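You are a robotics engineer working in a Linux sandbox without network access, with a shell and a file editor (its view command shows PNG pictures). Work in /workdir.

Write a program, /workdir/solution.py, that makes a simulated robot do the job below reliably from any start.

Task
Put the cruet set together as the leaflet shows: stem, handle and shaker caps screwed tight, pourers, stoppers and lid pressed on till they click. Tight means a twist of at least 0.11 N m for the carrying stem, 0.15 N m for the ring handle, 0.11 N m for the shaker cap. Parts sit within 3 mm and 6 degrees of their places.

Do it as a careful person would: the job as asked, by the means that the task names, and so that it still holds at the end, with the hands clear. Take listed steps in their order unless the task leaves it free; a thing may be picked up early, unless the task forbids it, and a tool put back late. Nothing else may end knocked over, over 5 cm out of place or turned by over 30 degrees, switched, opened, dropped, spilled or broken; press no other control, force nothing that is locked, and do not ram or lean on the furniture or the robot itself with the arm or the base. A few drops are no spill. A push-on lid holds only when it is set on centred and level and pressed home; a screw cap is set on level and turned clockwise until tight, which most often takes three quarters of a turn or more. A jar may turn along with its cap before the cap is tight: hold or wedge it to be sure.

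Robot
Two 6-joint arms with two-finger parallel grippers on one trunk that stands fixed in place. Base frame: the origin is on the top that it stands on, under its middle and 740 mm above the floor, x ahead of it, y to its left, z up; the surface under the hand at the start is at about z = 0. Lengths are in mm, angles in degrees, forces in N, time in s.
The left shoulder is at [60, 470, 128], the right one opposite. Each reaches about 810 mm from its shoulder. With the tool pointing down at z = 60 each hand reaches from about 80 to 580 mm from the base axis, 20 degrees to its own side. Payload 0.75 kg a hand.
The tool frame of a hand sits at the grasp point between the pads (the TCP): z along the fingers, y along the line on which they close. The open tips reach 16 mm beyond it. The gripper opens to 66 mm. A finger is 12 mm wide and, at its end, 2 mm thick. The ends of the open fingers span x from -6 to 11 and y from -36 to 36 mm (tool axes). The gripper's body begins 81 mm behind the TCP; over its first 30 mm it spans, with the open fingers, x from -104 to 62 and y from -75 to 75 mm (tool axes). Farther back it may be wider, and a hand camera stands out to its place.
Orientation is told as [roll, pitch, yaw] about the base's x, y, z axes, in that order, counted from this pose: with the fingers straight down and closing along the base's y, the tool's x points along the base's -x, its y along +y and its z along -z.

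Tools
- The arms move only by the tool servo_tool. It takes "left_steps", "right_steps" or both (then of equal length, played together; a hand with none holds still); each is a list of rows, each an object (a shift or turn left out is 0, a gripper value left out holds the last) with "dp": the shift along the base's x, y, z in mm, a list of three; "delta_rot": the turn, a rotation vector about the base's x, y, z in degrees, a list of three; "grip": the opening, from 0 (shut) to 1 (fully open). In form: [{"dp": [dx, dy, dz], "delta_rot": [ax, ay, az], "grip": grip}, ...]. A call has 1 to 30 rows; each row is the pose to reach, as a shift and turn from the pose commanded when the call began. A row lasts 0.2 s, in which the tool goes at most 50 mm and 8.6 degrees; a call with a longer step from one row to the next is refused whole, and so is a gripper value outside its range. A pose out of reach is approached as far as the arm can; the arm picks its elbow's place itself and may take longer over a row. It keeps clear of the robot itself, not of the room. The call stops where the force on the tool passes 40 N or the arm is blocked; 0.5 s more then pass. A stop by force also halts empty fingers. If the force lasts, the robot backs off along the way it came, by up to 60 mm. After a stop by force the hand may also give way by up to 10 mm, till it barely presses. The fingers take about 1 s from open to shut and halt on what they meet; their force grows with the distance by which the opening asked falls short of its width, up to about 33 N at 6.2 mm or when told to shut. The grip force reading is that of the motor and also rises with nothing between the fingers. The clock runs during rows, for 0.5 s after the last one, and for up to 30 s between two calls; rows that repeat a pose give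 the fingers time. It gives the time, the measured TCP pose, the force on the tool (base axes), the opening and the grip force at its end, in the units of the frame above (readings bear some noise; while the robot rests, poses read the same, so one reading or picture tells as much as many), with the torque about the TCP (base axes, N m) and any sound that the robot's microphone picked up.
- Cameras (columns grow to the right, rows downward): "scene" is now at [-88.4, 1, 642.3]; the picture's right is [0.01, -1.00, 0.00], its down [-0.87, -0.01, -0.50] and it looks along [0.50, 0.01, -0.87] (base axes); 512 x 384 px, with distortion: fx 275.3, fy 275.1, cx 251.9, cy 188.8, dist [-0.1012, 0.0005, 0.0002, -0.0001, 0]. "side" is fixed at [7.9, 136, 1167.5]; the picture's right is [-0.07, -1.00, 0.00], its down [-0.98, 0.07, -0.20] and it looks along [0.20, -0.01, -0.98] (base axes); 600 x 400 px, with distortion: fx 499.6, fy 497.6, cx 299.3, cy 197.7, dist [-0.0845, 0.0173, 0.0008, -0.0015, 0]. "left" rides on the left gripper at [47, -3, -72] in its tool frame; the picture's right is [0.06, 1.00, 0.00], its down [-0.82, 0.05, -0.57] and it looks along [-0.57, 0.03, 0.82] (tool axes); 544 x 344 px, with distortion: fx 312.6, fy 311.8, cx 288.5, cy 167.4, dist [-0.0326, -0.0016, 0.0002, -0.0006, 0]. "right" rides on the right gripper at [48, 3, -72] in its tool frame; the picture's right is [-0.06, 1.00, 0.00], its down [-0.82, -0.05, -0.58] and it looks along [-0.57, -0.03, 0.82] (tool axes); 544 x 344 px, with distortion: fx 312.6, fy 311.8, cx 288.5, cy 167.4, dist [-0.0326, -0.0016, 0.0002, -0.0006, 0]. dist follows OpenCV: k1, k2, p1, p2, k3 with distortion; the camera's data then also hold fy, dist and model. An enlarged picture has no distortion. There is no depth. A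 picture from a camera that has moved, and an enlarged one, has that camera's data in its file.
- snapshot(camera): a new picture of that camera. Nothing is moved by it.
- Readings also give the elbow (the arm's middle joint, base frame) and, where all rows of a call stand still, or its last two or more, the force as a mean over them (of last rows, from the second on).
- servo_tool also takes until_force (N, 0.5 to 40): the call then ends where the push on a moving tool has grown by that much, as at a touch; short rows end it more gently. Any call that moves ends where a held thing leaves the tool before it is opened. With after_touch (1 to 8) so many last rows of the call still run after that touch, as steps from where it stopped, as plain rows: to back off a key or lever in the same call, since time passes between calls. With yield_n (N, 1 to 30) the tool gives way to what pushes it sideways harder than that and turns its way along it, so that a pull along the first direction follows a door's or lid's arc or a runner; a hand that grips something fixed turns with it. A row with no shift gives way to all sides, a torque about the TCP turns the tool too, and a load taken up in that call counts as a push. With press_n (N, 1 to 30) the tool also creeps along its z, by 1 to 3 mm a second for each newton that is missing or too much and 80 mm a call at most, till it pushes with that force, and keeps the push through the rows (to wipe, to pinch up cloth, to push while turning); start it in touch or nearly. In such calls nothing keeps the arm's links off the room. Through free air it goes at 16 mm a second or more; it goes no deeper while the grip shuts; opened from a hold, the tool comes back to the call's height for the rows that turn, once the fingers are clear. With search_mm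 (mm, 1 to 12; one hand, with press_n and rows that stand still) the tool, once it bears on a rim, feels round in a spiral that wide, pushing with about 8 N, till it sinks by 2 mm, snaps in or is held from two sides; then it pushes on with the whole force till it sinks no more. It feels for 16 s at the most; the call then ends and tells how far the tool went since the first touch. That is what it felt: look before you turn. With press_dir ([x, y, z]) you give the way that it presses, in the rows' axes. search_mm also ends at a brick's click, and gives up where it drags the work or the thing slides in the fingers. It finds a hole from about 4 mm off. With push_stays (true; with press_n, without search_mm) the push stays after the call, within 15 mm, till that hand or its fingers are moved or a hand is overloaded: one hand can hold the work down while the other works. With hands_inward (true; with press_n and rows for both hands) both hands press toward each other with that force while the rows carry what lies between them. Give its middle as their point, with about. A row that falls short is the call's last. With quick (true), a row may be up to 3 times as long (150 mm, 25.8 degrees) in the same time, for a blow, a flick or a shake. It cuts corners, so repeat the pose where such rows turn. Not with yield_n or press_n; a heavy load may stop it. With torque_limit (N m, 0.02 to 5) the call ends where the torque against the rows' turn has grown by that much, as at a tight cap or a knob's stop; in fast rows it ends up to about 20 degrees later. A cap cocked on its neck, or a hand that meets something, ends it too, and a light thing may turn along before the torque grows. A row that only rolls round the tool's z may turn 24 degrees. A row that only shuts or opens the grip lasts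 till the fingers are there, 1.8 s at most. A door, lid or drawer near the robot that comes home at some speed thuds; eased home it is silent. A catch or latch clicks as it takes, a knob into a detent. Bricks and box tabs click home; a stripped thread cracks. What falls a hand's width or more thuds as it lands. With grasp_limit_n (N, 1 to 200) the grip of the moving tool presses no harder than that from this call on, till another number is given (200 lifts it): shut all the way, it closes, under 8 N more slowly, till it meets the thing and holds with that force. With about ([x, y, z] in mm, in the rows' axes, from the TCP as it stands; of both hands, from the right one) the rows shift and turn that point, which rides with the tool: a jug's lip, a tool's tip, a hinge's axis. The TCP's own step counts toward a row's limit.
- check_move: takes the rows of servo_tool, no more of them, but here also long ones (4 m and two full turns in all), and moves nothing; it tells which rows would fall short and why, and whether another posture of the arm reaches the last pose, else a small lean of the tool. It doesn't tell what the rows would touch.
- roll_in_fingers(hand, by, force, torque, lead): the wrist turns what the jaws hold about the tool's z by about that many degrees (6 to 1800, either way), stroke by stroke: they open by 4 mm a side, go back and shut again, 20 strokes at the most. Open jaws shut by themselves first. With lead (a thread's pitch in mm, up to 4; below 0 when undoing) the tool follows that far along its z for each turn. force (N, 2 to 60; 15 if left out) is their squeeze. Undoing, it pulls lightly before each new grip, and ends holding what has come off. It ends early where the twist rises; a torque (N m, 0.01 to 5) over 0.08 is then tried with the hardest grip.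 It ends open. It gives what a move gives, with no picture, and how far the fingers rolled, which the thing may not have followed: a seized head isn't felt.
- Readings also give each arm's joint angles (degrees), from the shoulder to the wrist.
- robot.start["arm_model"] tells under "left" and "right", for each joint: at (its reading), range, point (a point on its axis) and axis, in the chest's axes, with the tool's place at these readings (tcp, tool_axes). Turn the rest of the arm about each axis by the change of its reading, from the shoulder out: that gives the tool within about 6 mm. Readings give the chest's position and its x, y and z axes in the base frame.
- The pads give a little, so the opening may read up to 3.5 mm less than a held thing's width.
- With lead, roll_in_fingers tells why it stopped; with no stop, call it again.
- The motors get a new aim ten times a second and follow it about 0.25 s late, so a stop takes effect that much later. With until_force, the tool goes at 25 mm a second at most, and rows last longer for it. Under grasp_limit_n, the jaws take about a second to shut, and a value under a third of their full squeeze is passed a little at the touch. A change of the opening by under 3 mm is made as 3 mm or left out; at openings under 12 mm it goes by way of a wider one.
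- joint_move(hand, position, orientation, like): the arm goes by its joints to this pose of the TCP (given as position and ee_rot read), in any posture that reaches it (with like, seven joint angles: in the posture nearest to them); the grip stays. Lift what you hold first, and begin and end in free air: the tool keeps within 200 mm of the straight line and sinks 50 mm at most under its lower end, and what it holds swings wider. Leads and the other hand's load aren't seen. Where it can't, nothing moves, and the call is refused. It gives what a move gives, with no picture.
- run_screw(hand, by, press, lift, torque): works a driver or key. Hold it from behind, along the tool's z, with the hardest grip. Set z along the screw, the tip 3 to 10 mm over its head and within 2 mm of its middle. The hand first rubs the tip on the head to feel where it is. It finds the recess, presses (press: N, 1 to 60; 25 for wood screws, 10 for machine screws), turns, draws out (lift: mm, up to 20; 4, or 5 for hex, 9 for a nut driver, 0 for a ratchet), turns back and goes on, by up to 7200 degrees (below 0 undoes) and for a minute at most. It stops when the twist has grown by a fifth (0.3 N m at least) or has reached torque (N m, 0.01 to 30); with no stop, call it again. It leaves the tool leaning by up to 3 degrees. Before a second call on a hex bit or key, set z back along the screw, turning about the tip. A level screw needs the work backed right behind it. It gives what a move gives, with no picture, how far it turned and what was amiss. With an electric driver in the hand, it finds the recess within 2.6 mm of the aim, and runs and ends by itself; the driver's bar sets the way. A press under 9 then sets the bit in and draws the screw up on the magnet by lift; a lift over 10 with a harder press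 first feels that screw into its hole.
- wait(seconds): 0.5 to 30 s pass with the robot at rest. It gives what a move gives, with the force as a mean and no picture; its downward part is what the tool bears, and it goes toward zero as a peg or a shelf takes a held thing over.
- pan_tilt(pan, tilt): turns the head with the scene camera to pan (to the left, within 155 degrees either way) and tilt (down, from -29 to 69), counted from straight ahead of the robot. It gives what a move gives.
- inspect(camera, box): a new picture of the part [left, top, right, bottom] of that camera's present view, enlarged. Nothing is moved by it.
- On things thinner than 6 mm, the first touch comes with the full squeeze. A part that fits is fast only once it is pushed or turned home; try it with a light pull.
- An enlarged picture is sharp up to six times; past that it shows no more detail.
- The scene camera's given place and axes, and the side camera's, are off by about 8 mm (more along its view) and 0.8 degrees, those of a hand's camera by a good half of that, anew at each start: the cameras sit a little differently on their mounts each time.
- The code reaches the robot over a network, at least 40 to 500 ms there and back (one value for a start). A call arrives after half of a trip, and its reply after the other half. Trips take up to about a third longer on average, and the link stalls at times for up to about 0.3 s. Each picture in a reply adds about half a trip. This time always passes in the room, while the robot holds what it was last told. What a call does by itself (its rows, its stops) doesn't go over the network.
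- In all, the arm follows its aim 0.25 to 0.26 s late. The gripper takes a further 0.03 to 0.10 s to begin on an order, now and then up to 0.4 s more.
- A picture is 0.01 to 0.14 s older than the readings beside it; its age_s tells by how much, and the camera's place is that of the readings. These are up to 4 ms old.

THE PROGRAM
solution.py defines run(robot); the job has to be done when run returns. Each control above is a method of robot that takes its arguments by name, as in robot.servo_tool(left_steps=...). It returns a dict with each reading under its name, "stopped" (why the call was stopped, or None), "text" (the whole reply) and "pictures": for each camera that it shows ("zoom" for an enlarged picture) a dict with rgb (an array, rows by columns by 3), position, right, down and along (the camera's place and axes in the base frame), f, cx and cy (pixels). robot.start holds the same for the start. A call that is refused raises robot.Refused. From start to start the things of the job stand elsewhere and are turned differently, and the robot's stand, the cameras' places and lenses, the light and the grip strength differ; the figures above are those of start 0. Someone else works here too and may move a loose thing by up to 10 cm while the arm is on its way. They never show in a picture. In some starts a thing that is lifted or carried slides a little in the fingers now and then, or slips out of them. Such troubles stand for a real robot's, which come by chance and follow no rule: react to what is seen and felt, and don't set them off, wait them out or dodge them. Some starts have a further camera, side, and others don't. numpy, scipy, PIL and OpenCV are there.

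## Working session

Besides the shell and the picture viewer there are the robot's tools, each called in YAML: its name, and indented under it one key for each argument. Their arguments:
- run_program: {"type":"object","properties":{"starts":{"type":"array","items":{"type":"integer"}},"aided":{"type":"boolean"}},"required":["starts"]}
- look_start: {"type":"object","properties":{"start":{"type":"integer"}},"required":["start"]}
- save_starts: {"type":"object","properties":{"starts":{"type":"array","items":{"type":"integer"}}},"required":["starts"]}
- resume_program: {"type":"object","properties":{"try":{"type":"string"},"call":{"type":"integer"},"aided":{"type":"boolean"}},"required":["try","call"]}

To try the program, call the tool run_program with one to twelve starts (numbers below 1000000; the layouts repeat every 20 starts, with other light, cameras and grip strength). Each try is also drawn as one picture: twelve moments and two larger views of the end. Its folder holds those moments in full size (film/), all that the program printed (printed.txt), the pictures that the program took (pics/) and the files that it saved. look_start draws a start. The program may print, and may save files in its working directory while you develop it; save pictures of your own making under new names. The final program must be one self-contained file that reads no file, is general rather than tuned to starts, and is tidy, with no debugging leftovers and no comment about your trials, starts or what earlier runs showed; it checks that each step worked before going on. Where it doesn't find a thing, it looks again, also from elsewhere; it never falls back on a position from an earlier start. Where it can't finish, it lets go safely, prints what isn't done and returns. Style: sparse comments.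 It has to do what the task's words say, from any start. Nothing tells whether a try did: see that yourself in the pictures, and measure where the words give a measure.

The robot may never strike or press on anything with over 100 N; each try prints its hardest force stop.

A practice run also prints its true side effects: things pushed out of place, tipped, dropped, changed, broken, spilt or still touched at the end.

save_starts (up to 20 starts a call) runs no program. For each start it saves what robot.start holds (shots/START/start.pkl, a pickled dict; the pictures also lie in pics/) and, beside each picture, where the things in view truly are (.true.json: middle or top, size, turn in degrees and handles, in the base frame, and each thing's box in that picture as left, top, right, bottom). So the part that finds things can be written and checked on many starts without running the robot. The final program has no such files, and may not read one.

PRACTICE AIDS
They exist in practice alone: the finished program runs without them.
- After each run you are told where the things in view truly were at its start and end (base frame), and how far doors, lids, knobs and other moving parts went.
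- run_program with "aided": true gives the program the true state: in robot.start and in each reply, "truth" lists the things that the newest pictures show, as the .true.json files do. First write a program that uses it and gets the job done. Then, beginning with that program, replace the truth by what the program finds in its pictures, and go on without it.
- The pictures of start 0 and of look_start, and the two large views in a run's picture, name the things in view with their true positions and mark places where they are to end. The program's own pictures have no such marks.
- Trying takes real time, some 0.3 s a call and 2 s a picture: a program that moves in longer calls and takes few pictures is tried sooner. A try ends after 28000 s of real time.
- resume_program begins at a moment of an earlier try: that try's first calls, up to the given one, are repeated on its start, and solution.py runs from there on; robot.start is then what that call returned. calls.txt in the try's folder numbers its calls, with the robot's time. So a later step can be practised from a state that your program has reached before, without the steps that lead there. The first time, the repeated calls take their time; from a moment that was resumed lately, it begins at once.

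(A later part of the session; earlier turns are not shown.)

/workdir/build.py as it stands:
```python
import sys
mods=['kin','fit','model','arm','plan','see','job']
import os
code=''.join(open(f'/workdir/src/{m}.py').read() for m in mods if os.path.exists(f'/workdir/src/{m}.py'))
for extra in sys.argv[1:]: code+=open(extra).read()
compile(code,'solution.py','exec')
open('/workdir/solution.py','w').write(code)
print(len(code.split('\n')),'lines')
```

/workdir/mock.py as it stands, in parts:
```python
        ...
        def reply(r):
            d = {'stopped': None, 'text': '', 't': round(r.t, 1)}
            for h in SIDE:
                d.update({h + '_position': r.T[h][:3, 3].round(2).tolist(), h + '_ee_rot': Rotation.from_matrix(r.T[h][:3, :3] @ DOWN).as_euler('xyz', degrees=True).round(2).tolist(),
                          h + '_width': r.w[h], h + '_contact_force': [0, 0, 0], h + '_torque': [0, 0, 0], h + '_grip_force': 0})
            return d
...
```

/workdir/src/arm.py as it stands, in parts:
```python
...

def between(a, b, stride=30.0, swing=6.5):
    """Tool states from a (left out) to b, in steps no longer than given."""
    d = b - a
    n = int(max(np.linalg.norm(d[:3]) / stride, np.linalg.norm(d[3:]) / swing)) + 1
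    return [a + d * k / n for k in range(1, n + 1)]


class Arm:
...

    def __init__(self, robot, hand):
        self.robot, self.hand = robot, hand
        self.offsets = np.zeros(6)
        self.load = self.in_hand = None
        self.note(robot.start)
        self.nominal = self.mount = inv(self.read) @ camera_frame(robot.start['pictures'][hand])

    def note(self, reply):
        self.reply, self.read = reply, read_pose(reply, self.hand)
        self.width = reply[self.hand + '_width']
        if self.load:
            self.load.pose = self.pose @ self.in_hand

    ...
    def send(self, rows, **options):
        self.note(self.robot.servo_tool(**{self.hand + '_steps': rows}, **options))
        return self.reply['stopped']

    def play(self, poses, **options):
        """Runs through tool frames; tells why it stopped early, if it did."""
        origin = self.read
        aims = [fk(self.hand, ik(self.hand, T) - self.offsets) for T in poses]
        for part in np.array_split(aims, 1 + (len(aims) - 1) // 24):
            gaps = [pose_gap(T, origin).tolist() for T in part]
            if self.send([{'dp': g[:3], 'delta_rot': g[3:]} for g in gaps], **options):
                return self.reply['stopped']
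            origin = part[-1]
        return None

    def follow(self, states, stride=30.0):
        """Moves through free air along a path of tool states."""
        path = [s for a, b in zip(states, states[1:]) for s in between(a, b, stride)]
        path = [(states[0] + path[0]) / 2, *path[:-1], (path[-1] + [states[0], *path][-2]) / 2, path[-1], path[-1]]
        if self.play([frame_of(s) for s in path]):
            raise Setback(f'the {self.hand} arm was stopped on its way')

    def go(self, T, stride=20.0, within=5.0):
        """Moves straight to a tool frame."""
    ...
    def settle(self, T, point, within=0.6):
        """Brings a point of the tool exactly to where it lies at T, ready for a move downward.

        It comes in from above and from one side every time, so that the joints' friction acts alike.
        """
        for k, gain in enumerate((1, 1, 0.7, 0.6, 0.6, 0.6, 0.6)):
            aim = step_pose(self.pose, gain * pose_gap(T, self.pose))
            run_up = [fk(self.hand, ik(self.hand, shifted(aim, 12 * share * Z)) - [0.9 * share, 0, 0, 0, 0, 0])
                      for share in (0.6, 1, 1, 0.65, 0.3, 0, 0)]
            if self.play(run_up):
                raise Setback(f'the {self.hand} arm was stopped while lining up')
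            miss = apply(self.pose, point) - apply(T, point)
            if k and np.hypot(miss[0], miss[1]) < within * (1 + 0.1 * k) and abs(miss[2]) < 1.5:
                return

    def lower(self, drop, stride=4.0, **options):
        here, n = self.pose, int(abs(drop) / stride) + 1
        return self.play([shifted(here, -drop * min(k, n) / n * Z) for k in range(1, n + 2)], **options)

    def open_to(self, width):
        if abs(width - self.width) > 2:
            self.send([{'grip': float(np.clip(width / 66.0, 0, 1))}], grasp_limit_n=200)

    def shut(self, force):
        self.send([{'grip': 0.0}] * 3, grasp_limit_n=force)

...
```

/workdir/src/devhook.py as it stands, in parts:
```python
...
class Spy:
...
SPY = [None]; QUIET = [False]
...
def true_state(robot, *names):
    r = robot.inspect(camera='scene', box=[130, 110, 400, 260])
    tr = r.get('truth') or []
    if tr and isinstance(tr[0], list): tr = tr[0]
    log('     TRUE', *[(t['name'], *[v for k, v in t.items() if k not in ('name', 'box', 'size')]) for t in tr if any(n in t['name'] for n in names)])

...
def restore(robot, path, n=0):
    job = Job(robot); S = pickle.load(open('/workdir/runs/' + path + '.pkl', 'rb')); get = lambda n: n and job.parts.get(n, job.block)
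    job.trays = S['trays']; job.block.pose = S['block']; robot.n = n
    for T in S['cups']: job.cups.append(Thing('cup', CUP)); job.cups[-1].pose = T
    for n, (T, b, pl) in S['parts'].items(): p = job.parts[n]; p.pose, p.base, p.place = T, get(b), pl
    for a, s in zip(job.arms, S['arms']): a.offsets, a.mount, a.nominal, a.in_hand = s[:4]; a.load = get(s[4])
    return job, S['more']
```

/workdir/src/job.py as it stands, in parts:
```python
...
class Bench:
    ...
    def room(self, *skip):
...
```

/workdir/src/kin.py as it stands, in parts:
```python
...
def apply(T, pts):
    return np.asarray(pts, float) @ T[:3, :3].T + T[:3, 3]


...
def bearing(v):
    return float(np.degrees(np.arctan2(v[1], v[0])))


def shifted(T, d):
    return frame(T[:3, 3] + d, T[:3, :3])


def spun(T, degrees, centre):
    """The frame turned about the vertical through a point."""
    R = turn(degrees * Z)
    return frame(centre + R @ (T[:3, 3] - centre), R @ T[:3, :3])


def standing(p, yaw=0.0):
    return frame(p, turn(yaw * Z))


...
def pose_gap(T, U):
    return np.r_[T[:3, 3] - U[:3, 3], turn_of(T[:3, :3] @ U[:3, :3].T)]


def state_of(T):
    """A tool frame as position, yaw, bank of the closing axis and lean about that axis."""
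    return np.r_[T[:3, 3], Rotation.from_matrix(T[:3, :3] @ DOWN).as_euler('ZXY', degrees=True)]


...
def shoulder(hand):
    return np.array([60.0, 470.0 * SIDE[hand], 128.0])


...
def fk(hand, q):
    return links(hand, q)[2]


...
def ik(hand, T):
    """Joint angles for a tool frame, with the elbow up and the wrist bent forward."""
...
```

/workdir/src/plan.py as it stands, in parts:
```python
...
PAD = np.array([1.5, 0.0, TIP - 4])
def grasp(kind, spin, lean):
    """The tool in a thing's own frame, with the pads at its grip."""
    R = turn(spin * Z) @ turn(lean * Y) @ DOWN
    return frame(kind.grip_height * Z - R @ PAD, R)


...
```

```bash
cd /workdir/runs/013_start0 && grep -A200 'CHECKPOINT cal' trace.txt | grep -v 'n=7 ' | cut -c1-330
```

```text
CHECKPOINT cal call 42
plan 0.3726025547437771 left [ 375.74  144.18   68.4  -147.      0.      0.  ] [ 254.06  -26.71   96.4  -176.28    0.      0.  ]
#43 t=89.5 servo_tool left n=15 [[72.3, -213.1, -39.3], [-0.2, 1.6, -90.2]]  -> p=[313.5, 337.0, 200.0] r=[0.7, 2.1, -70.5] F=[-4.9, 2.7, -2.8] M=[0.04, 0.07, 0.12] w=66.0 g=0.0 
#44 t=92.9 servo_tool left n=14 [[58.5, -184.4, -33.7], [0.9, 2.1, -76.9]]  -> p=[375.5, 153.3, 163.2] r=[-2.2, 1.0, -147.5] F=[-6.2, 8.0, -2.6] M=[-0.12, -0.06, 0.06] w=66.0 g=0.2 
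#45 t=94.1 servo_tool left n=1 [0.6] {'grasp_limit_n': 200} -> p=[375.6, 153.1, 163.0] r=[-2.2, 1.0, -147.5] F=[-5.8, 7.0, -1.4] M=[0.01, 0.07, 0.07] w=37.1 g=0.0 
   fit 1 STEM call 46 share 0.73 n 220 moved [-0.32 -3.02 -0.54 -0.1  -0.04 -3.62] at [376.68 141.98   3.46]
#47 t=95.3 servo_tool left n=1 [0.4] {'grasp_limit_n': 200} -> p=[375.6, 152.9, 163.1] r=[-2.2, 1.0, -147.5] F=[-5.1, 5.3, -2.4] M=[-0.11, -0.02, 0.1] w=27.0 g=0.2 
#51 t=103.9 servo_tool left n=10 [[-0.3, -0.3, -80.0], [-0.1, 0.1, -0.5]]  -> p=[376.3, 145.0, 79.0] r=[-1.0, 1.9, -152.3] F=[0.9, -0.8, 3.7] M=[0.04, 0.07, 0.15] w=27.0 g=0.0 
#55 t=110.9 servo_tool left n=2 [[-0.0, -0.0, -4.5], [-0.0, 0.0, -0.0]]  -> p=[376.5, 144.7, 69.1] r=[-0.9, 1.8, -152.4] F=[1.1, -0.4, 4.0] M=[0.04, 0.07, 0.0] w=27.0 g=0.1 
#56 t=112.5 servo_tool left n=3 [0.0] {'grasp_limit_n': 200} -> p=[376.6, 144.6, 68.8] r=[-0.8, 1.9, -152.4] F=[2.4, -0.9, 5.2] M=[0.09, 0.17, 0.09] w=14.8 g=33.0 
   fit 2 STEM call 57 share 0.62 n 63 moved [ 1.86  0.8  -0.68  0.49 -1.08  0.02] at [377.05 142.55   3.01]
#58 t=114.9 servo_tool left n=8 [[0.2, 0.2, 45.0], [0.1, -0.1, 0.3]]  -> p=[372.9, 147.9, 98.3] r=[-2.9, 1.4, -152.4] F=[0.9, -0.3, -5.3] M=[-0.05, -0.06, 0.06] w=14.8 g=32.9 
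#59 t=116.5 servo_tool left n=5 [[2.4, -3.0, 15.7], [-1.7, -1.3, 0.1]]  -> p=[376.1, 144.2, 114.4] r=[-1.0, 1.9, -152.2] F=[0.9, 0.8, -5.6] M=[-0.05, -0.12, -0.04] w=14.8 g=33.3 
   fit 3 STEM call 60 share 0.85 n 60 moved [ 0.1  -0.46 -0.27 -0.11 -0.36 -0.07] at [376.33 141.78  48.41]
#61 t=119.1 servo_tool left n=9 [[-118.6, -168.1, 25.5], [0.0, 1.3, -25.0]]  -> p=[260.1, -24.8, 149.0] r=[0.0, 1.1, -176.6] F=[-4.8, 15.0, -5.1] M=[-0.08, -0.04, 0.06] w=14.8 g=32.9 
#62 t=120.5 servo_tool left n=4 [[-4.0, 1.2, -8.8], [1.3, 0.6, -0.6]]  -> p=[258.6, -25.6, 143.8] r=[-0.7, 0.5, -177.4] F=[-0.2, 0.9, 1.1] M=[0.0, 0.0, 0.1] w=14.8 g=33.2 
   fit 4 STEM call 63 share 0.79 n 60 moved [0.07 0.09 0.07 0.05 0.06 0.01] at [256.6  -28.82  77.95]
   fit 5 BLOCK call 64 share 0.75 n 168 moved [-1.07 -0.01 -0.44 -0.07  0.02  0.02] at [256.82 -62.54  -0.44]
#70 t=132.4 servo_tool left n=5 [[-0.0, 0.0, -11.4], [-0.0, 0.0, -0.1]]  -> p=[254.7, -22.9, 104.3] r=[-1.2, 0.6, -177.4] F=[5.3, -12.9, 1.0] M=[0.04, -0.05, -0.03] w=14.8 g=33.0 
   peck 0 [0. 0.] [-0.16  0.58  6.66]
     TRUE ('cruet block', [259.0, -60.0, 23.0], 4.0, 0, [0.0, 46.0]) ('carrying stem', [255.0, -23.0, 106.0], -113.0, 1, [40.0, 171.0])
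CHECKPOINT in call 71
#72 t=133.8 servo_tool left n=3 [[-0.0, 0.0, -4.0], [-0.0, 0.0, -0.0]]  -> p=[254.6, -23.1, 103.1] r=[-1.2, 0.6, -177.4] F=[3.9, -7.4, 3.4] M=[0.24, 0.11, -0.03] w=14.8 g=33.4 
   part [254.23 -26.2   36.97]
     TRUE ('cruet block', [258.0, -59.0, 23.0], 5.0, 0, [0.0, 46.0]) ('carrying stem', [255.0, -23.0, 104.0], -113.0, 0, [39.0, 169.0])
#74 t=135.1 servo_tool left n=3 [[-0.0, 0.0, -4.0], [-0.0, 0.0, -0.0]]  -> p=[254.6, -23.0, 103.0] r=[-0.9, 0.7, -177.5] F=[5.5, -9.6, 7.6] M=[0.27, 0.19, -0.02] w=14.8 g=32.4 
   part [254.37 -26.45  36.89]
     TRUE ('cruet block', [258.0, -59.0, 23.0], 5.0, 0, [0.0, 46.0]) ('carrying stem', [255.0, -23.0, 104.0], -113.0, 0, [39.0, 169.0])
#76 t=136.4 servo_tool left n=3 [[-0.0, 0.0, -4.0], [-0.0, 0.0, -0.0]]  -> p=[254.5, -22.9, 102.9] r=[-0.5, 0.9, -177.5] F=[4.1, -9.3, 9.6] M=[0.28, 0.18, 0.05] w=14.8 g=32.9 
   part [254.53 -26.79  36.81]
     TRUE ('cruet block', [258.0, -59.0, 23.0], 5.0, 0, [0.0, 46.0]) ('carrying stem', [255.0, -23.0, 104.0], -113.0, 0, [39.0, 169.0])
#78 t=160.9 roll_in_fingers left n=1 [] {'hand': 'left', 'by': 360, 'force': 20, 'torque': 0.16, 'lead': 1.0} -> p=[256.4, -19.6, 102.1] r=[-1.6, -0.5, 115.9] F=[-1.0, 3.1, 0.0] M=[0.0, 0.04, 0.07] w=15.1 g=18.5 STOP
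     TEXT fingers rolled: 43.0 | strokes: 4 | stopped: the arm has no room for the strokes
     TRUE ('cruet block', [258.0, -59.0, 23.0], 5.0, 0, [0.0, 46.0]) ('carrying stem', [255.0, -23.0, 104.0], -153.0, 0, [39.0, 169.0])
#80 t=232.2 roll_in_fingers left n=1 [] {'hand': 'left', 'by': 360, 'force': 20, 'torque': 0.16, 'lead': 1.0} -> p=[258.0, -21.8, 88.0] r=[-2.4, -0.3, 115.5] F=[-0.5, 2.0, 2.0] M=[-0.01, -0.03, 0.11] w=65.8 g=0.0 
     TEXT fingers rolled: 3.0 | strokes: 3
     TRUE ('cruet block', [258.0, -59.0, 23.0], 5.0, 0, [0.0, 46.0]) ('carrying stem', [255.0, -23.0, 104.0], -152.0, 0, [39.0, 169.0])
#82 t=288.1 roll_in_fingers left n=1 [] {'hand': 'left', 'by': 360, 'force': 20, 'torque': 0.16, 'lead': 1.0} -> p=[257.9, -22.7, 86.7] r=[-3.5, -0.7, 114.9] F=[0.3, 1.3, 1.9] M=[-0.14, -0.03, -0.05] w=15.1 g=19.0 STOP
     TEXT fingers rolled: 3.0 | strokes: 3 | stopped: the arm has no room for the strokes
     TRUE ('cruet block', [258.0, -59.0, 23.0], 5.0, 0, [0.0, 46.0]) ('carrying stem', [255.0, -23.0, 104.0], -152.0, 0, [39.0, 169.0])
```

```bash
cd /workdir && python3 - <<'E'
s=open('src/arm.py').read()
a=s.index("    def play("); b=s.index("    def follow(")
s=s[:a]+'''    def play(self, poses, **options):
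        """Runs through tool frames; tells why it stopped early, if it did.

        Each joint is led by its friction's dead band in the way that it is moving.
        """
        origin, last = self.read, ik(self.hand, self.pose)
        before, aims = self.lead, []
        for T in poses:
            q = ik(self.hand, T)
            self.lead, last = np.clip(self.lead + 2 * (q - last), -self.DEAD_BAND, self.DEAD_BAND), q
            aims.append(fk(self.hand, q - self.offsets + self.lead - before))
        for part in np.array_split(aims, 1 + (len(aims) - 1) // 24):
            gaps = [pose_gap(T, origin).tolist() for T in part]
            if self.send([{'dp': g[:3], 'delta_rot': g[3:]} for g in gaps], **options):
                return self.reply['stopped']
            origin = part[-1]
        return None

'''+s[b:]
s=s.replace("""    def __init__(self, robot, hand):
        self.robot, self.hand = robot, hand
        self.offsets = np.zeros(6)""","""    DEAD_BAND = np.array([0.25, 0.5, 0.35, 0.1, 0.15, 0.2])

    def __init__(self, robot, hand):
        self.robot, self.hand = robot, hand
        self.offsets, self.lead = np.zeros(6), np.zeros(6)""")
s=s.replace("[0.9 * share, 0, 0, 0, 0, 0]","[0.5 * share, 0, 0, 0, 0, 0]").replace("12 * share * Z","8 * share * Z").replace("stride=30.0, swing=6.5","stride=30.0, swing=6.0")
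open('src/arm.py','w').write(s)
E
cat > exp/e11.py <<'E'
def run(robot):
    robot = SPY[0] = Spy(robot)
    job,more=restore(robot,'013_start0/cp_in',71); arm=job.arms[0]; part=arm.load; arm.note(robot.start)
    arm.lower(4); true_state(robot,'stem','block')
    for stroke in range(4):
        c=apply(part.pose,part.kind.grip_height*Z); z=apply(arm.pose,PAD)[2]
        arm.load=None; arm.open_to(26)
        ahead=bearing(c-shoulder('left'))
        T=standing([*c[:2],z-part.kind.grip_height])@grasp(part.kind,ahead+130,0)
        job.room(); a=state_of(arm.pose); b=state_of(T); b[3]=a[3]+(b[3]-a[3])%360
        arm.follow([a,b]); arm.settle(T,PAD,1.0); arm.shut(200); arm.load=part; true_state(robot,'stem','block')
        for k in range(4):
            stop=arm.play([shifted(spun(T,-65*k-5*i,c),-min(2,k+i/6)*Z) for i in range(1,14)],torque_limit=0.2); true_state(robot,'stem','block')
            if stop: break
        if stop: break
    T=arm.pose
    for k in range(6):
        arm.play([spun(arm.pose,-1,c)]*3); true_state(robot,'stem','block')
E
python3 build.py src/devhook.py exp/e11.py
```

```text
1164 lines
```

resume_program:
  try: "013_start0"
  call: 71
  aided: true

```text
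start 0: the program ran to its end; ended at 292 s after 84 calls; force stops 0; side effects: cruet stem is still touched; picture: runs/014_start0/film.png
truly, at the start (base frame, mm): cruet block middle [259.0, -60.0, 23.0], turned 4.0 degrees; oil cruet middle [357.0, 249.0, 57.0], turned -87.0 degrees; vinegar cruet middle [376.0, -329.0, 50.0], turned -82.0 degrees; salt shaker middle [197.0, 257.0, 35.0], turned -87.0 degrees; pepper shaker middle [220.0, -367.0, 35.0], turned -82.0 degrees; toothpick pot middle [203.0, 135.0, 39.0], turned -87.0 degrees; carrying stem middle [377.0, 145.0, 69.0], turned -87.0 degrees; ring handle middle [377.0, -228.0, 34.0], turned -82.0 degrees; oil pourer middle [277.0, 260.0, 24.0], turned -87.0 degrees; oil stopper middle [280.0, 200.0, 15.0], turned -87.0 degrees; vinegar pourer middle [277.0, -315.0, 17.0], turned -122.0 degrees; vinegar stopper middle [320.0, -310.0, 12.0], turned 105.0 degrees; shaker cap middle [200.0, 197.0, 11.0], turned -87.0 degrees; shaker cap middle [212.0, -308.0, 11.0], turned -82.0 degrees; toothpick lid middle [203.0, -247.0, 14.0], turned -82.0 degrees; parts tray middle [285.0, 201.0, 9.0], turned -87.0 degrees
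truly, at the end (base frame, mm): cruet block middle [258.0, -61.0, 23.0], turned 5.0 degrees; oil cruet middle [354.0, 253.0, 57.0], turned -87.0 degrees; vinegar cruet middle [376.0, -329.0, 50.0], turned -82.0 degrees; salt shaker middle [193.0, 260.0, 35.0], turned -87.0 degrees; pepper shaker middle [220.0, -367.0, 35.0], turned -82.0 degrees; toothpick pot middle [199.0, 138.0, 39.0], turned -87.0 degrees; carrying stem middle [254.0, -26.0, 101.0], turned -68.0 degrees; ring handle middle [377.0, -228.0, 34.0], turned -82.0 degrees; oil pourer middle [273.0, 264.0, 24.0], turned -87.0 degrees; oil stopper middle [276.0, 204.0, 15.0], turned -87.0 degrees; vinegar pourer middle [277.0, -315.0, 17.0], turned -122.0 degrees; vinegar stopper middle [320.0, -310.0, 12.0], turned 105.0 degrees; shaker cap middle [196.0, 200.0, 11.0], turned -87.0 degrees; shaker cap middle [212.0, -308.0, 11.0], turned -82.0 degrees; toothpick lid middle [203.0, -247.0, 14.0], turned -82.0 degrees; parts tray middle [281.0, 204.0, 9.0], turned -87.0 degrees
```

```bash
cd /workdir/runs/014_start0 && cat trace.txt | sed "s/servo_tool //; s/'cruet block', //; s/carrying //" | cut -c1-250
```

```text
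#72 t=133.8 left n=3 [[-0.4, 0.9, -7.3], [0.3, 0.1, -0.1]]  -> p=[254.6, -23.1, 102.6] r=[-0.7, 0.8, -177.5] F=[6.3, -12.0, 7.4] M=[0.22, 0.16, 0.06] w=14.8 g=33.2 
     TRUE ([258.0, -59.0, 23.0], 5.0, 0, [0.0, 46.0]) ('stem', [255.0, -23.0, 104.0], -113.0, 0, [39.0, 169.0])
#74 t=134.9 left n=1 [0.4] {'grasp_limit_n': 200} -> p=[253.1, -22.8, 101.7] r=[-1.0, 0.8, -177.6] F=[2.6, -4.5, 1.1] M=[0.04, 0.05, -0.02] w=25.8 g=0.0 
#75 t=139.9 left n=22 [[1.2, -2.0, 5.7], [-4.0, -2.6, 124.7]]  -> p=[254.3, -22.6, 109.2] r=[4.1, 0.5, -53.3] F=[-4.1, 10.8, -1.6] M=[0.09, 0.0, -0.12] w=25.8 g=0.0 
#76 t=144.7 left n=21 [[5.8, 1.9, -4.1], [-3.9, -1.0, 113.4]]  -> p=[255.0, -25.3, 104.8] r=[1.3, -2.4, 59.7] F=[1.7, -5.9, 2.0] M=[0.09, 0.0, -0.08] w=25.8 g=0.0 
#77 t=146.7 left n=7 [[-1.6, 3.2, 0.8], [-1.6, -2.1, -0.1]]  -> p=[258.5, -19.3, 101.8] r=[-0.9, -2.4, 60.7] F=[4.7, -10.9, 2.0] M=[0.1, 0.0, -0.01] w=25.8 g=0.1 
#78 t=148.7 left n=7 [[-1.6, -2.8, -4.4], [0.1, 0.5, -0.9]]  -> p=[257.6, -22.5, 104.2] r=[-1.0, -1.5, 59.8] F=[1.5, -2.2, 3.1] M=[0.08, -0.05, 0.07] w=25.8 g=0.2 
#79 t=150.7 left n=7 [[0.6, 0.6, -2.3], [0.5, -0.3, 0.7]]  -> p=[259.3, -20.9, 102.8] r=[-1.1, -2.3, 60.4] F=[-1.4, 3.8, 1.1] M=[-0.09, -0.06, 0.01] w=25.8 g=0.0 
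#80 t=152.7 left n=7 [[-1.7, -1.0, -0.1], [-0.2, 0.3, -0.2]]  -> p=[255.3, -22.5, 100.6] r=[-0.8, -2.0, 60.2] F=[1.9, -2.3, 1.6] M=[-0.06, -0.07, 0.04] w=25.8 g=0.2 
#81 t=154.7 left n=7 [[2.0, 0.4, 1.8], [-0.0, -0.3, -0.3]]  -> p=[258.0, -22.0, 101.4] r=[-1.1, -2.1, 60.0] F=[2.6, -4.6, 2.7] M=[0.06, 0.09, 0.04] w=25.8 g=0.1 
#82 t=156.3 left n=3 [0.0] {'grasp_limit_n': 200} -> p=[258.4, -21.7, 101.1] r=[-1.1, -2.2, 60.0] F=[-0.6, 2.2, 0.7] M=[-0.08, 0.08, 0.01] w=14.6 g=32.8 
     TRUE ([258.0, -59.0, 23.0], 5.0, 0, [0.0, 46.0]) ('stem', [255.0, -23.0, 104.0], -113.0, 0, [39.0, 169.0])
#84 t=160.4 left n=13 [[0.3, -3.5, 2.8], [1.8, 1.4, -64.7]] {'torque_limit': 0.2} -> p=[258.5, -22.2, 100.9] r=[2.2, -0.4, -4.5] F=[-2.3, 9.1, -2.4] M=[0.11, -0.1, 0.08] w=14.6 g=32.8 
     TRUE ([258.0, -58.0, 23.0], 5.0, 0, [0.0, 46.0]) ('stem', [254.0, -22.0, 104.0], -175.0, 0, [39.0, 169.0])
#86 t=163.8 left n=13 [[-0.7, -2.4, 3.9], [0.5, 0.3, -65.4]] {'torque_limit': 0.2} -> p=[256.2, -24.4, 100.8] r=[0.7, 2.1, -70.1] F=[-4.1, 11.9, -6.8] M=[0.21, -0.23, 0.09] w=14.6 g=33.3 
     TRUE ([257.0, -59.0, 23.0], 6.0, 0, [0.0, 46.0]) ('stem', [253.0, -23.0, 104.0], 123.0, 0, [39.0, 169.0])
#88 t=167.5 left n=13 [[-0.7, 1.0, 1.6], [0.1, 0.2, -64.7]] {'torque_limit': 0.2} -> p=[253.8, -25.4, 102.1] r=[-1.5, 0.9, -134.7] F=[-6.1, 15.7, -7.4] M=[-0.16, -0.35, 0.11] w=14.6 g=33.0 
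     TRUE ([256.0, -60.0, 24.0], 6.0, 1, [0.0, 48.0]) ('stem', [252.0, -25.0, 105.0], 61.0, 1, [40.0, 170.0])
#90 t=171.2 left n=13 [[2.3, 2.7, -1.4], [0.4, -0.4, -65.1]] {'torque_limit': 0.2} -> p=[253.6, -22.3, 100.8] r=[-2.0, -1.3, 159.9] F=[-6.9, 14.6, -8.8] M=[-0.08, -0.14, 0.09] w=14.6 g=33.1 
     TRUE ([256.0, -59.0, 23.0], 6.0, 0, [0.0, 46.0]) ('stem', [252.0, -23.0, 104.0], -3.0, 0, [39.0, 169.0])
#92 t=172.4 left n=1 [0.4] {'grasp_limit_n': 200} -> p=[253.4, -23.7, 101.6] r=[-1.8, -1.4, 159.7] F=[-3.0, 5.3, -2.7] M=[0.11, 0.01, 0.1] w=25.7 g=0.0 
#93 t=177.8 left n=24 [[1.0, -0.1, -0.4], [-3.0, -4.3, 136.3]]  -> p=[258.9, -23.4, 107.1] r=[4.1, 2.0, -64.1] F=[-4.1, 12.5, -1.6] M=[-0.03, -0.07, -0.07] w=25.7 g=0.0 
#94 t=183.0 left n=23 [[5.0, 2.1, -6.1], [-3.5, -1.5, 124.8]]  -> p=[259.2, -24.4, 91.0] r=[2.9, -2.4, 59.7] F=[6.1, -16.9, 1.1] M=[0.11, -0.01, -0.07] w=25.7 g=0.2 
#95 t=185.0 left n=7 [[-7.2, 2.2, 12.8], [-2.3, -3.4, -0.4]]  -> p=[258.2, -19.9, 110.4] r=[-1.7, -1.7, 60.7] F=[3.8, -10.1, 2.1] M=[0.06, 0.08, -0.02] w=25.7 g=0.1 
#96 t=187.0 left n=7 [[-2.9, -1.9, -15.8], [1.2, 0.9, -1.0]]  -> p=[255.7, -21.9, 103.2] r=[-0.8, -1.7, 59.9] F=[0.0, 0.5, 2.3] M=[0.07, -0.02, 0.07] w=25.7 g=0.0 
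#97 t=189.0 left n=7 [[0.9, 0.2, -1.6], [0.2, -0.4, 0.4]]  -> p=[256.9, -22.2, 101.4] r=[-1.3, -1.8, 60.3] F=[1.3, -1.5, 3.7] M=[0.14, -0.02, 0.06] w=25.7 g=0.1 
#98 t=190.6 left n=3 [0.0] {'grasp_limit_n': 200} -> p=[255.2, -21.8, 100.6] r=[-1.0, -2.2, 60.0] F=[-2.8, 7.6, 2.7] M=[-0.05, 0.15, -0.05] w=14.6 g=32.4 
     TRUE ([256.0, -59.0, 23.0], 6.0, 0, [0.0, 46.0]) ('stem', [252.0, -23.0, 103.0], -4.0, 0, [38.0, 168.0])
#100 t=194.3 left n=13 [[4.6, -3.1, 2.0], [1.5, 1.2, -65.0]] {'torque_limit': 0.2} -> p=[255.6, -22.6, 100.2] r=[1.5, -0.5, -4.6] F=[-7.0, 14.8, -0.5] M=[0.0, -0.04, 0.09] w=14.6 g=33.4 
     TRUE ([256.0, -59.0, 23.0], 6.0, 0, [0.0, 46.0]) ('stem', [252.0, -23.0, 103.0], -69.0, 0, [38.0, 168.0])
#102 t=197.6 left n=13 [[-2.2, -1.8, -2.1], [1.6, 0.5, -65.7]] {'torque_limit': 0.2} -> p=[255.3, -23.5, 99.9] r=[1.2, 2.2, -70.6] F=[-6.3, 18.1, 0.3] M=[0.0, -0.29, 0.09] w=14.6 g=33.1 
     TRUE ([256.0, -59.0, 23.0], 6.0, 0, [0.0, 46.0]) ('stem', [252.0, -23.0, 103.0], -136.0, 0, [38.0, 168.0])
#104 t=201.8 left n=13 [[-1.3, 0.1, 5.5], [-0.2, 0.3, -64.4]] {'torque_limit': 0.2} -> p=[254.2, -23.9, 99.5] r=[-1.0, 1.0, -134.8] F=[-7.1, 15.8, -5.4] M=[-0.13, -0.19, 0.08] w=14.6 g=33.9 
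     TRUE ([256.0, -59.0, 23.0], 6.0, 0, [0.0, 46.0]) ('stem', [252.0, -23.0, 103.0], 155.0, 0, [38.0, 168.0])
#106 t=205.5 left n=13 [[0.4, 1.4, -0.6], [0.9, -0.2, -65.1]] {'torque_limit': 0.2} -> p=[254.4, -23.2, 99.4] r=[-1.8, -0.7, 159.9] F=[-2.4, 7.6, 0.9] M=[0.05, -0.21, 0.1] w=14.6 g=33.1 
     TRUE ([257.0, -60.0, 23.0], 6.0, 0, [0.0, 46.0]) ('stem', [253.0, -24.0, 103.0], 89.0, 0, [38.0, 168.0])
#108 t=206.6 left n=1 [0.4] {'grasp_limit_n': 200} -> p=[254.5, -24.5, 99.4] r=[-1.5, -0.6, 159.6] F=[-4.3, 11.3, -2.2] M=[-0.12, -0.02, -0.03] w=25.7 g=0.1 
#109 t=212.0 left n=24 [[1.1, -0.7, 0.2], [-3.3, -3.7, 136.4]]  -> p=[257.2, -23.9, 101.3] r=[3.9, 2.0, -64.3] F=[-4.6, 14.8, -1.8] M=[-0.07, -0.08, -0.11] w=25.7 g=0.1 
#110 t=217.2 left n=23 [[4.7, 2.6, -5.7], [-3.7, -1.8, 124.8]]  -> p=[257.2, -24.7, 85.9] r=[2.6, -2.8, 60.3] F=[3.5, -9.3, -0.6] M=[0.01, -0.04, -0.12] w=25.7 g=0.0 
#111 t=219.2 left n=7 [[-4.3, 1.5, 16.3], [-2.5, -3.0, -0.9]]  -> p=[259.1, -20.7, 106.6] r=[-1.5, -1.7, 60.5] F=[1.7, -3.3, 0.0] M=[-0.09, -0.06, -0.04] w=25.7 g=0.0 
#112 t=221.2 left n=7 [[-2.7, -2.0, -13.4], [1.1, 0.6, -0.7]]  -> p=[255.5, -24.4, 102.5] r=[-1.3, -1.9, 59.7] F=[0.9, -2.0, 2.9] M=[0.06, 0.11, 0.05] w=25.7 g=0.1 
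#113 t=223.2 left n=7 [[0.8, 1.0, -2.1], [0.2, 0.2, 0.5]]  -> p=[258.0, -23.4, 100.3] r=[-0.9, -1.6, 60.2] F=[2.3, -1.5, 3.4] M=[0.12, 0.0, -0.03] w=25.7 g=0.1 
#114 t=224.6 left n=3 [0.0] {'grasp_limit_n': 200} -> p=[255.8, -23.4, 98.8] r=[-0.8, -1.8, 60.0] F=[1.7, -2.6, 4.9] M=[0.15, 0.19, -0.01] w=14.8 g=33.2 
     TRUE ([257.0, -60.0, 23.0], 6.0, 0, [0.0, 46.0]) ('stem', [253.0, -24.0, 103.0], 89.0, 0, [38.0, 168.0])
#116 t=228.3 left n=13 [[4.1, -2.3, 2.4], [1.9, 0.6, -65.1]] {'torque_limit': 0.2} -> p=[256.1, -23.9, 98.7] r=[1.9, -1.0, -4.9] F=[-6.6, 16.8, -3.6] M=[-0.21, -0.11, 0.09] w=14.8 g=32.7 
     TRUE ([257.0, -60.0, 23.0], 6.0, 0, [0.0, 46.0]) ('stem', [253.0, -24.0, 103.0], 24.0, 0, [37.0, 168.0])
#118 t=232.2 left n=13 [[-0.3, -1.6, 1.1], [1.1, 0.9, -65.1]] {'torque_limit': 0.2} -> p=[256.4, -24.3, 98.5] r=[0.7, 1.9, -70.3] F=[-7.6, 17.6, -4.5] M=[-0.06, -0.36, 0.09] w=15.0 g=32.9 
     TRUE ([257.0, -60.0, 23.0], 6.0, 0, [0.0, 46.0]) ('stem', [253.0, -24.0, 102.0], -41.0, 0, [37.0, 167.0])
#120 t=236.7 left n=13 [[-1.6, 0.0, 2.4], [0.2, -0.0, -64.6]] {'torque_limit': 0.2} -> p=[255.6, -25.1, 98.9] r=[-1.4, 1.2, -134.6] F=[-7.0, 16.4, -5.3] M=[-0.15, -0.14, 0.12] w=14.8 g=33.0 
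     TRUE ([257.0, -60.0, 23.0], 6.0, 0, [0.0, 47.0]) ('stem', [253.0, -25.0, 103.0], -107.0, 0, [38.0, 168.0])
#122 t=240.4 left n=13 [[-0.1, 1.6, -1.4], [0.5, -0.0, -65.3]] {'torque_limit': 0.2} -> p=[255.4, -23.8, 97.8] r=[-1.6, -0.8, 159.8] F=[-6.0, 14.6, -4.8] M=[-0.08, -0.27, 0.09] w=14.8 g=33.3 
     TRUE ([257.0, -60.0, 23.0], 6.0, 0, [0.0, 46.0]) ('stem', [253.0, -24.0, 102.0], -173.0, 0, [37.0, 167.0])
#124 t=241.6 left n=1 [0.4] {'grasp_limit_n': 200} -> p=[255.5, -24.4, 98.3] r=[-1.5, -0.8, 159.7] F=[-4.3, 9.2, -3.0] M=[0.08, -0.01, 0.04] w=25.8 g=0.2 
#125 t=247.0 left n=24 [[1.2, -1.3, -0.4], [-3.2, -3.8, 136.4]]  -> p=[259.2, -24.4, 101.0] r=[4.2, 2.0, -64.2] F=[-3.8, 11.4, -1.6] M=[0.03, -0.01, -0.1] w=25.8 g=0.0 
#126 t=252.2 left n=23 [[4.7, 2.3, -5.8], [-3.7, -1.7, 124.8]]  -> p=[259.1, -25.3, 86.6] r=[2.7, -2.7, 60.3] F=[6.2, -16.2, 0.2] M=[0.05, 0.09, -0.08] w=25.8 g=0.1 
#127 t=254.2 left n=7 [[-5.3, 1.6, 14.1], [-2.5, -3.1, -0.8]]  -> p=[260.3, -23.7, 105.3] r=[-1.5, -1.4, 60.4] F=[4.6, -8.5, 0.6] M=[0.09, 0.12, -0.12] w=25.8 g=0.0 
#128 t=256.2 left n=7 [[-2.5, 0.5, -13.6], [1.4, 0.4, -0.2]]  -> p=[257.8, -22.9, 100.2] r=[-1.3, -2.1, 60.2] F=[0.8, -2.3, 2.8] M=[0.1, 0.09, -0.06] w=25.8 g=0.1 
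#129 t=258.1 left n=7 [[-0.6, -0.7, -1.6], [0.0, 0.4, -0.2]]  -> p=[256.5, -23.8, 97.2] r=[-0.9, -2.0, 60.0] F=[1.5, -2.8, 3.5] M=[0.1, 0.09, 0.03] w=25.8 g=0.1 
#130 t=260.1 left n=7 [[1.2, 0.3, 0.5], [0.0, -0.1, 0.1]]  -> p=[257.3, -22.6, 96.2] r=[-0.8, -2.2, 60.0] F=[2.5, -5.7, 2.6] M=[0.09, 0.13, -0.04] w=25.8 g=0.1 
#131 t=262.1 left n=7 [[0.3, -0.6, 1.0], [-0.2, -0.0, 0.2]]  -> p=[258.9, -24.2, 100.0] r=[-1.1, -1.9, 60.2] F=[1.3, -1.5, 3.3] M=[0.07, 0.08, -0.07] w=25.8 g=0.1 
#132 t=264.1 left n=7 [[-0.4, 0.4, -0.7], [0.1, -0.0, 0.0]]  -> p=[257.9, -22.5, 94.6] r=[-0.9, -2.2, 60.2] F=[4.4, -5.0, 1.8] M=[0.08, 0.09, -0.06] w=25.8 g=0.0 
#133 t=266.3 left n=7 [[-0.3, -0.7, 1.8], [-0.1, 0.1, -0.1]]  -> p=[257.9, -24.6, 98.9] r=[-0.9, -1.8, 60.2] F=[-0.5, 3.6, 1.4] M=[-0.13, 0.01, 0.02] w=25.8 g=0.1 
#134 t=267.7 left n=3 [0.0] {'grasp_limit_n': 200} -> p=[256.2, -23.6, 98.2] r=[-0.8, -2.2, 60.0] F=[1.9, -4.0, 4.7] M=[0.15, 0.19, -0.01] w=14.6 g=32.8 
     TRUE ([257.0, -60.0, 23.0], 6.0, 0, [0.0, 46.0]) ('stem', [253.0, -24.0, 102.0], -172.0, 0, [37.0, 167.0])
#136 t=271.5 left n=13 [[6.9, -2.3, 1.0], [1.5, 1.0, -64.7]] {'torque_limit': 0.2} -> p=[256.7, -24.2, 97.9] r=[1.8, -0.3, -4.6] F=[-8.3, 18.0, -1.3] M=[-0.14, -0.12, 0.14] w=14.6 g=32.8 
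     TRUE ([257.0, -60.0, 23.0], 6.0, 0, [0.0, 46.0]) ('stem', [253.0, -24.0, 102.0], 124.0, 0, [37.0, 167.0])
#138 t=275.6 left n=13 [[-2.2, -2.4, 1.6], [0.9, 0.2, -65.7]] {'torque_limit': 0.2} -> p=[256.8, -25.4, 97.4] r=[0.8, 1.8, -70.3] F=[-8.6, 19.2, -1.2] M=[-0.04, -0.27, 0.08] w=14.6 g=33.2 
     TRUE ([257.0, -60.0, 23.0], 6.0, 0, [0.0, 46.0]) ('stem', [253.0, -25.0, 102.0], 64.0, 0, [37.0, 167.0])
#140 t=279.7 left n=13 [[-1.0, 0.5, 0.7], [0.4, 0.2, -64.6]] {'torque_limit': 0.2} -> p=[255.9, -25.9, 97.3] r=[-1.4, 0.9, -135.1] F=[-6.3, 13.2, -1.9] M=[-0.11, -0.23, 0.11] w=14.6 g=32.7 
     TRUE ([257.0, -61.0, 23.0], 6.0, 0, [0.0, 46.0]) ('stem', [254.0, -25.0, 101.0], 1.0, 0, [36.0, 167.0])
#142 t=283.5 left n=13 [[0.5, 1.8, -1.4], [0.5, -0.3, -64.7]] {'torque_limit': 0.2} -> p=[256.0, -24.9, 97.2] r=[-1.6, -0.8, 160.5] F=[-7.0, 13.9, -2.9] M=[-0.06, -0.08, 0.12] w=14.6 g=32.8 
     TRUE ([258.0, -61.0, 23.0], 5.0, 0, [0.0, 46.0]) ('stem', [254.0, -26.0, 101.0], -62.0, 0, [36.0, 166.0])
#144 t=284.8 left n=3 [[-0.1, 0.0, 0.0], [0.1, 0.0, -1.0]]  -> p=[256.0, -24.9, 97.2] r=[-1.6, -0.9, 159.3] F=[-6.8, 13.8, -3.1] M=[-0.16, -0.11, 0.1] w=14.6 g=32.8 
     TRUE ([258.0, -61.0, 23.0], 5.0, 0, [0.0, 46.0]) ('stem', [254.0, -26.0, 101.0], -64.0, 0, [36.0, 166.0])
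#146 t=286.1 left n=3 [[-0.1, 0.0, 0.0], [0.1, 0.0, -1.0]]  -> p=[256.1, -24.9, 97.1] r=[-1.7, -1.0, 158.4] F=[-5.8, 13.9, -3.9] M=[-0.13, -0.13, 0.1] w=14.6 g=32.6 
     TRUE ([258.0, -61.0, 23.0], 5.0, 0, [0.0, 46.0]) ('stem', [254.0, -26.0, 101.0], -64.0, 0, [36.0, 166.0])
#148 t=287.5 left n=3 [[-0.2, -0.0, 0.0], [0.1, 0.0, -1.0]]  -> p=[256.1, -24.9, 97.1] r=[-1.7, -1.0, 157.7] F=[-3.8, 11.4, -2.4] M=[-0.1, -0.07, 0.05] w=14.6 g=33.4 
     TRUE ([258.0, -61.0, 23.0], 5.0, 0, [0.0, 46.0]) ('stem', [254.0, -26.0, 101.0], -65.0, 0, [36.0, 166.0])
#150 t=288.8 left n=3 [[-0.0, -0.3, -0.0], [-0.0, 0.0, -1.0]]  -> p=[256.1, -24.8, 97.1] r=[-1.7, -1.1, 156.3] F=[0.9, -3.5, 3.8] M=[0.37, -0.01, 0.09] w=14.6 g=33.6 
     TRUE ([258.0, -61.0, 23.0], 5.0, 0, [0.0, 46.0]) ('stem', [254.0, -26.0, 101.0], -67.0, 0, [36.0, 166.0])
#152 t=290.1 left n=3 [[0.0, -0.3, -0.0], [-0.0, 0.0, -1.0]]  -> p=[256.1, -24.8, 97.1] r=[-1.7, -1.1, 155.5] F=[0.6, -2.4, 4.2] M=[0.32, -0.01, 0.1] w=14.6 g=33.4 
     TRUE ([258.0, -61.0, 23.0], 5.0, 0, [0.0, 46.0]) ('stem', [254.0, -26.0, 101.0], -67.0, 0, [36.0, 166.0])
#154 t=291.5 left n=3 [[0.1, -0.3, -0.0], [-0.0, 0.0, -1.0]]  -> p=[256.1, -24.9, 97.1] r=[-1.8, -1.3, 154.4] F=[-2.4, 4.4, 2.3] M=[0.21, -0.07, 0.07] w=14.6 g=32.9 
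     TRUE ([258.0, -61.0, 23.0], 5.0, 0, [0.0, 46.0]) ('stem', [254.0, -26.0, 101.0], -68.0, 0, [36.0, 166.0])
```

```bash
cd /workdir && ls && wc -l src/*.py
```

```text
build.py
dev.py
dimfit.py
exp
mock.py
mont.py
pics
runs
shots
solution.py
src
start0
tmp
  145 src/arm.py
   86 src/devhook.py
  278 src/fit.py
  257 src/job.py
  144 src/kin.py
  131 src/model.py
  104 src/plan.py
 1145 total
```

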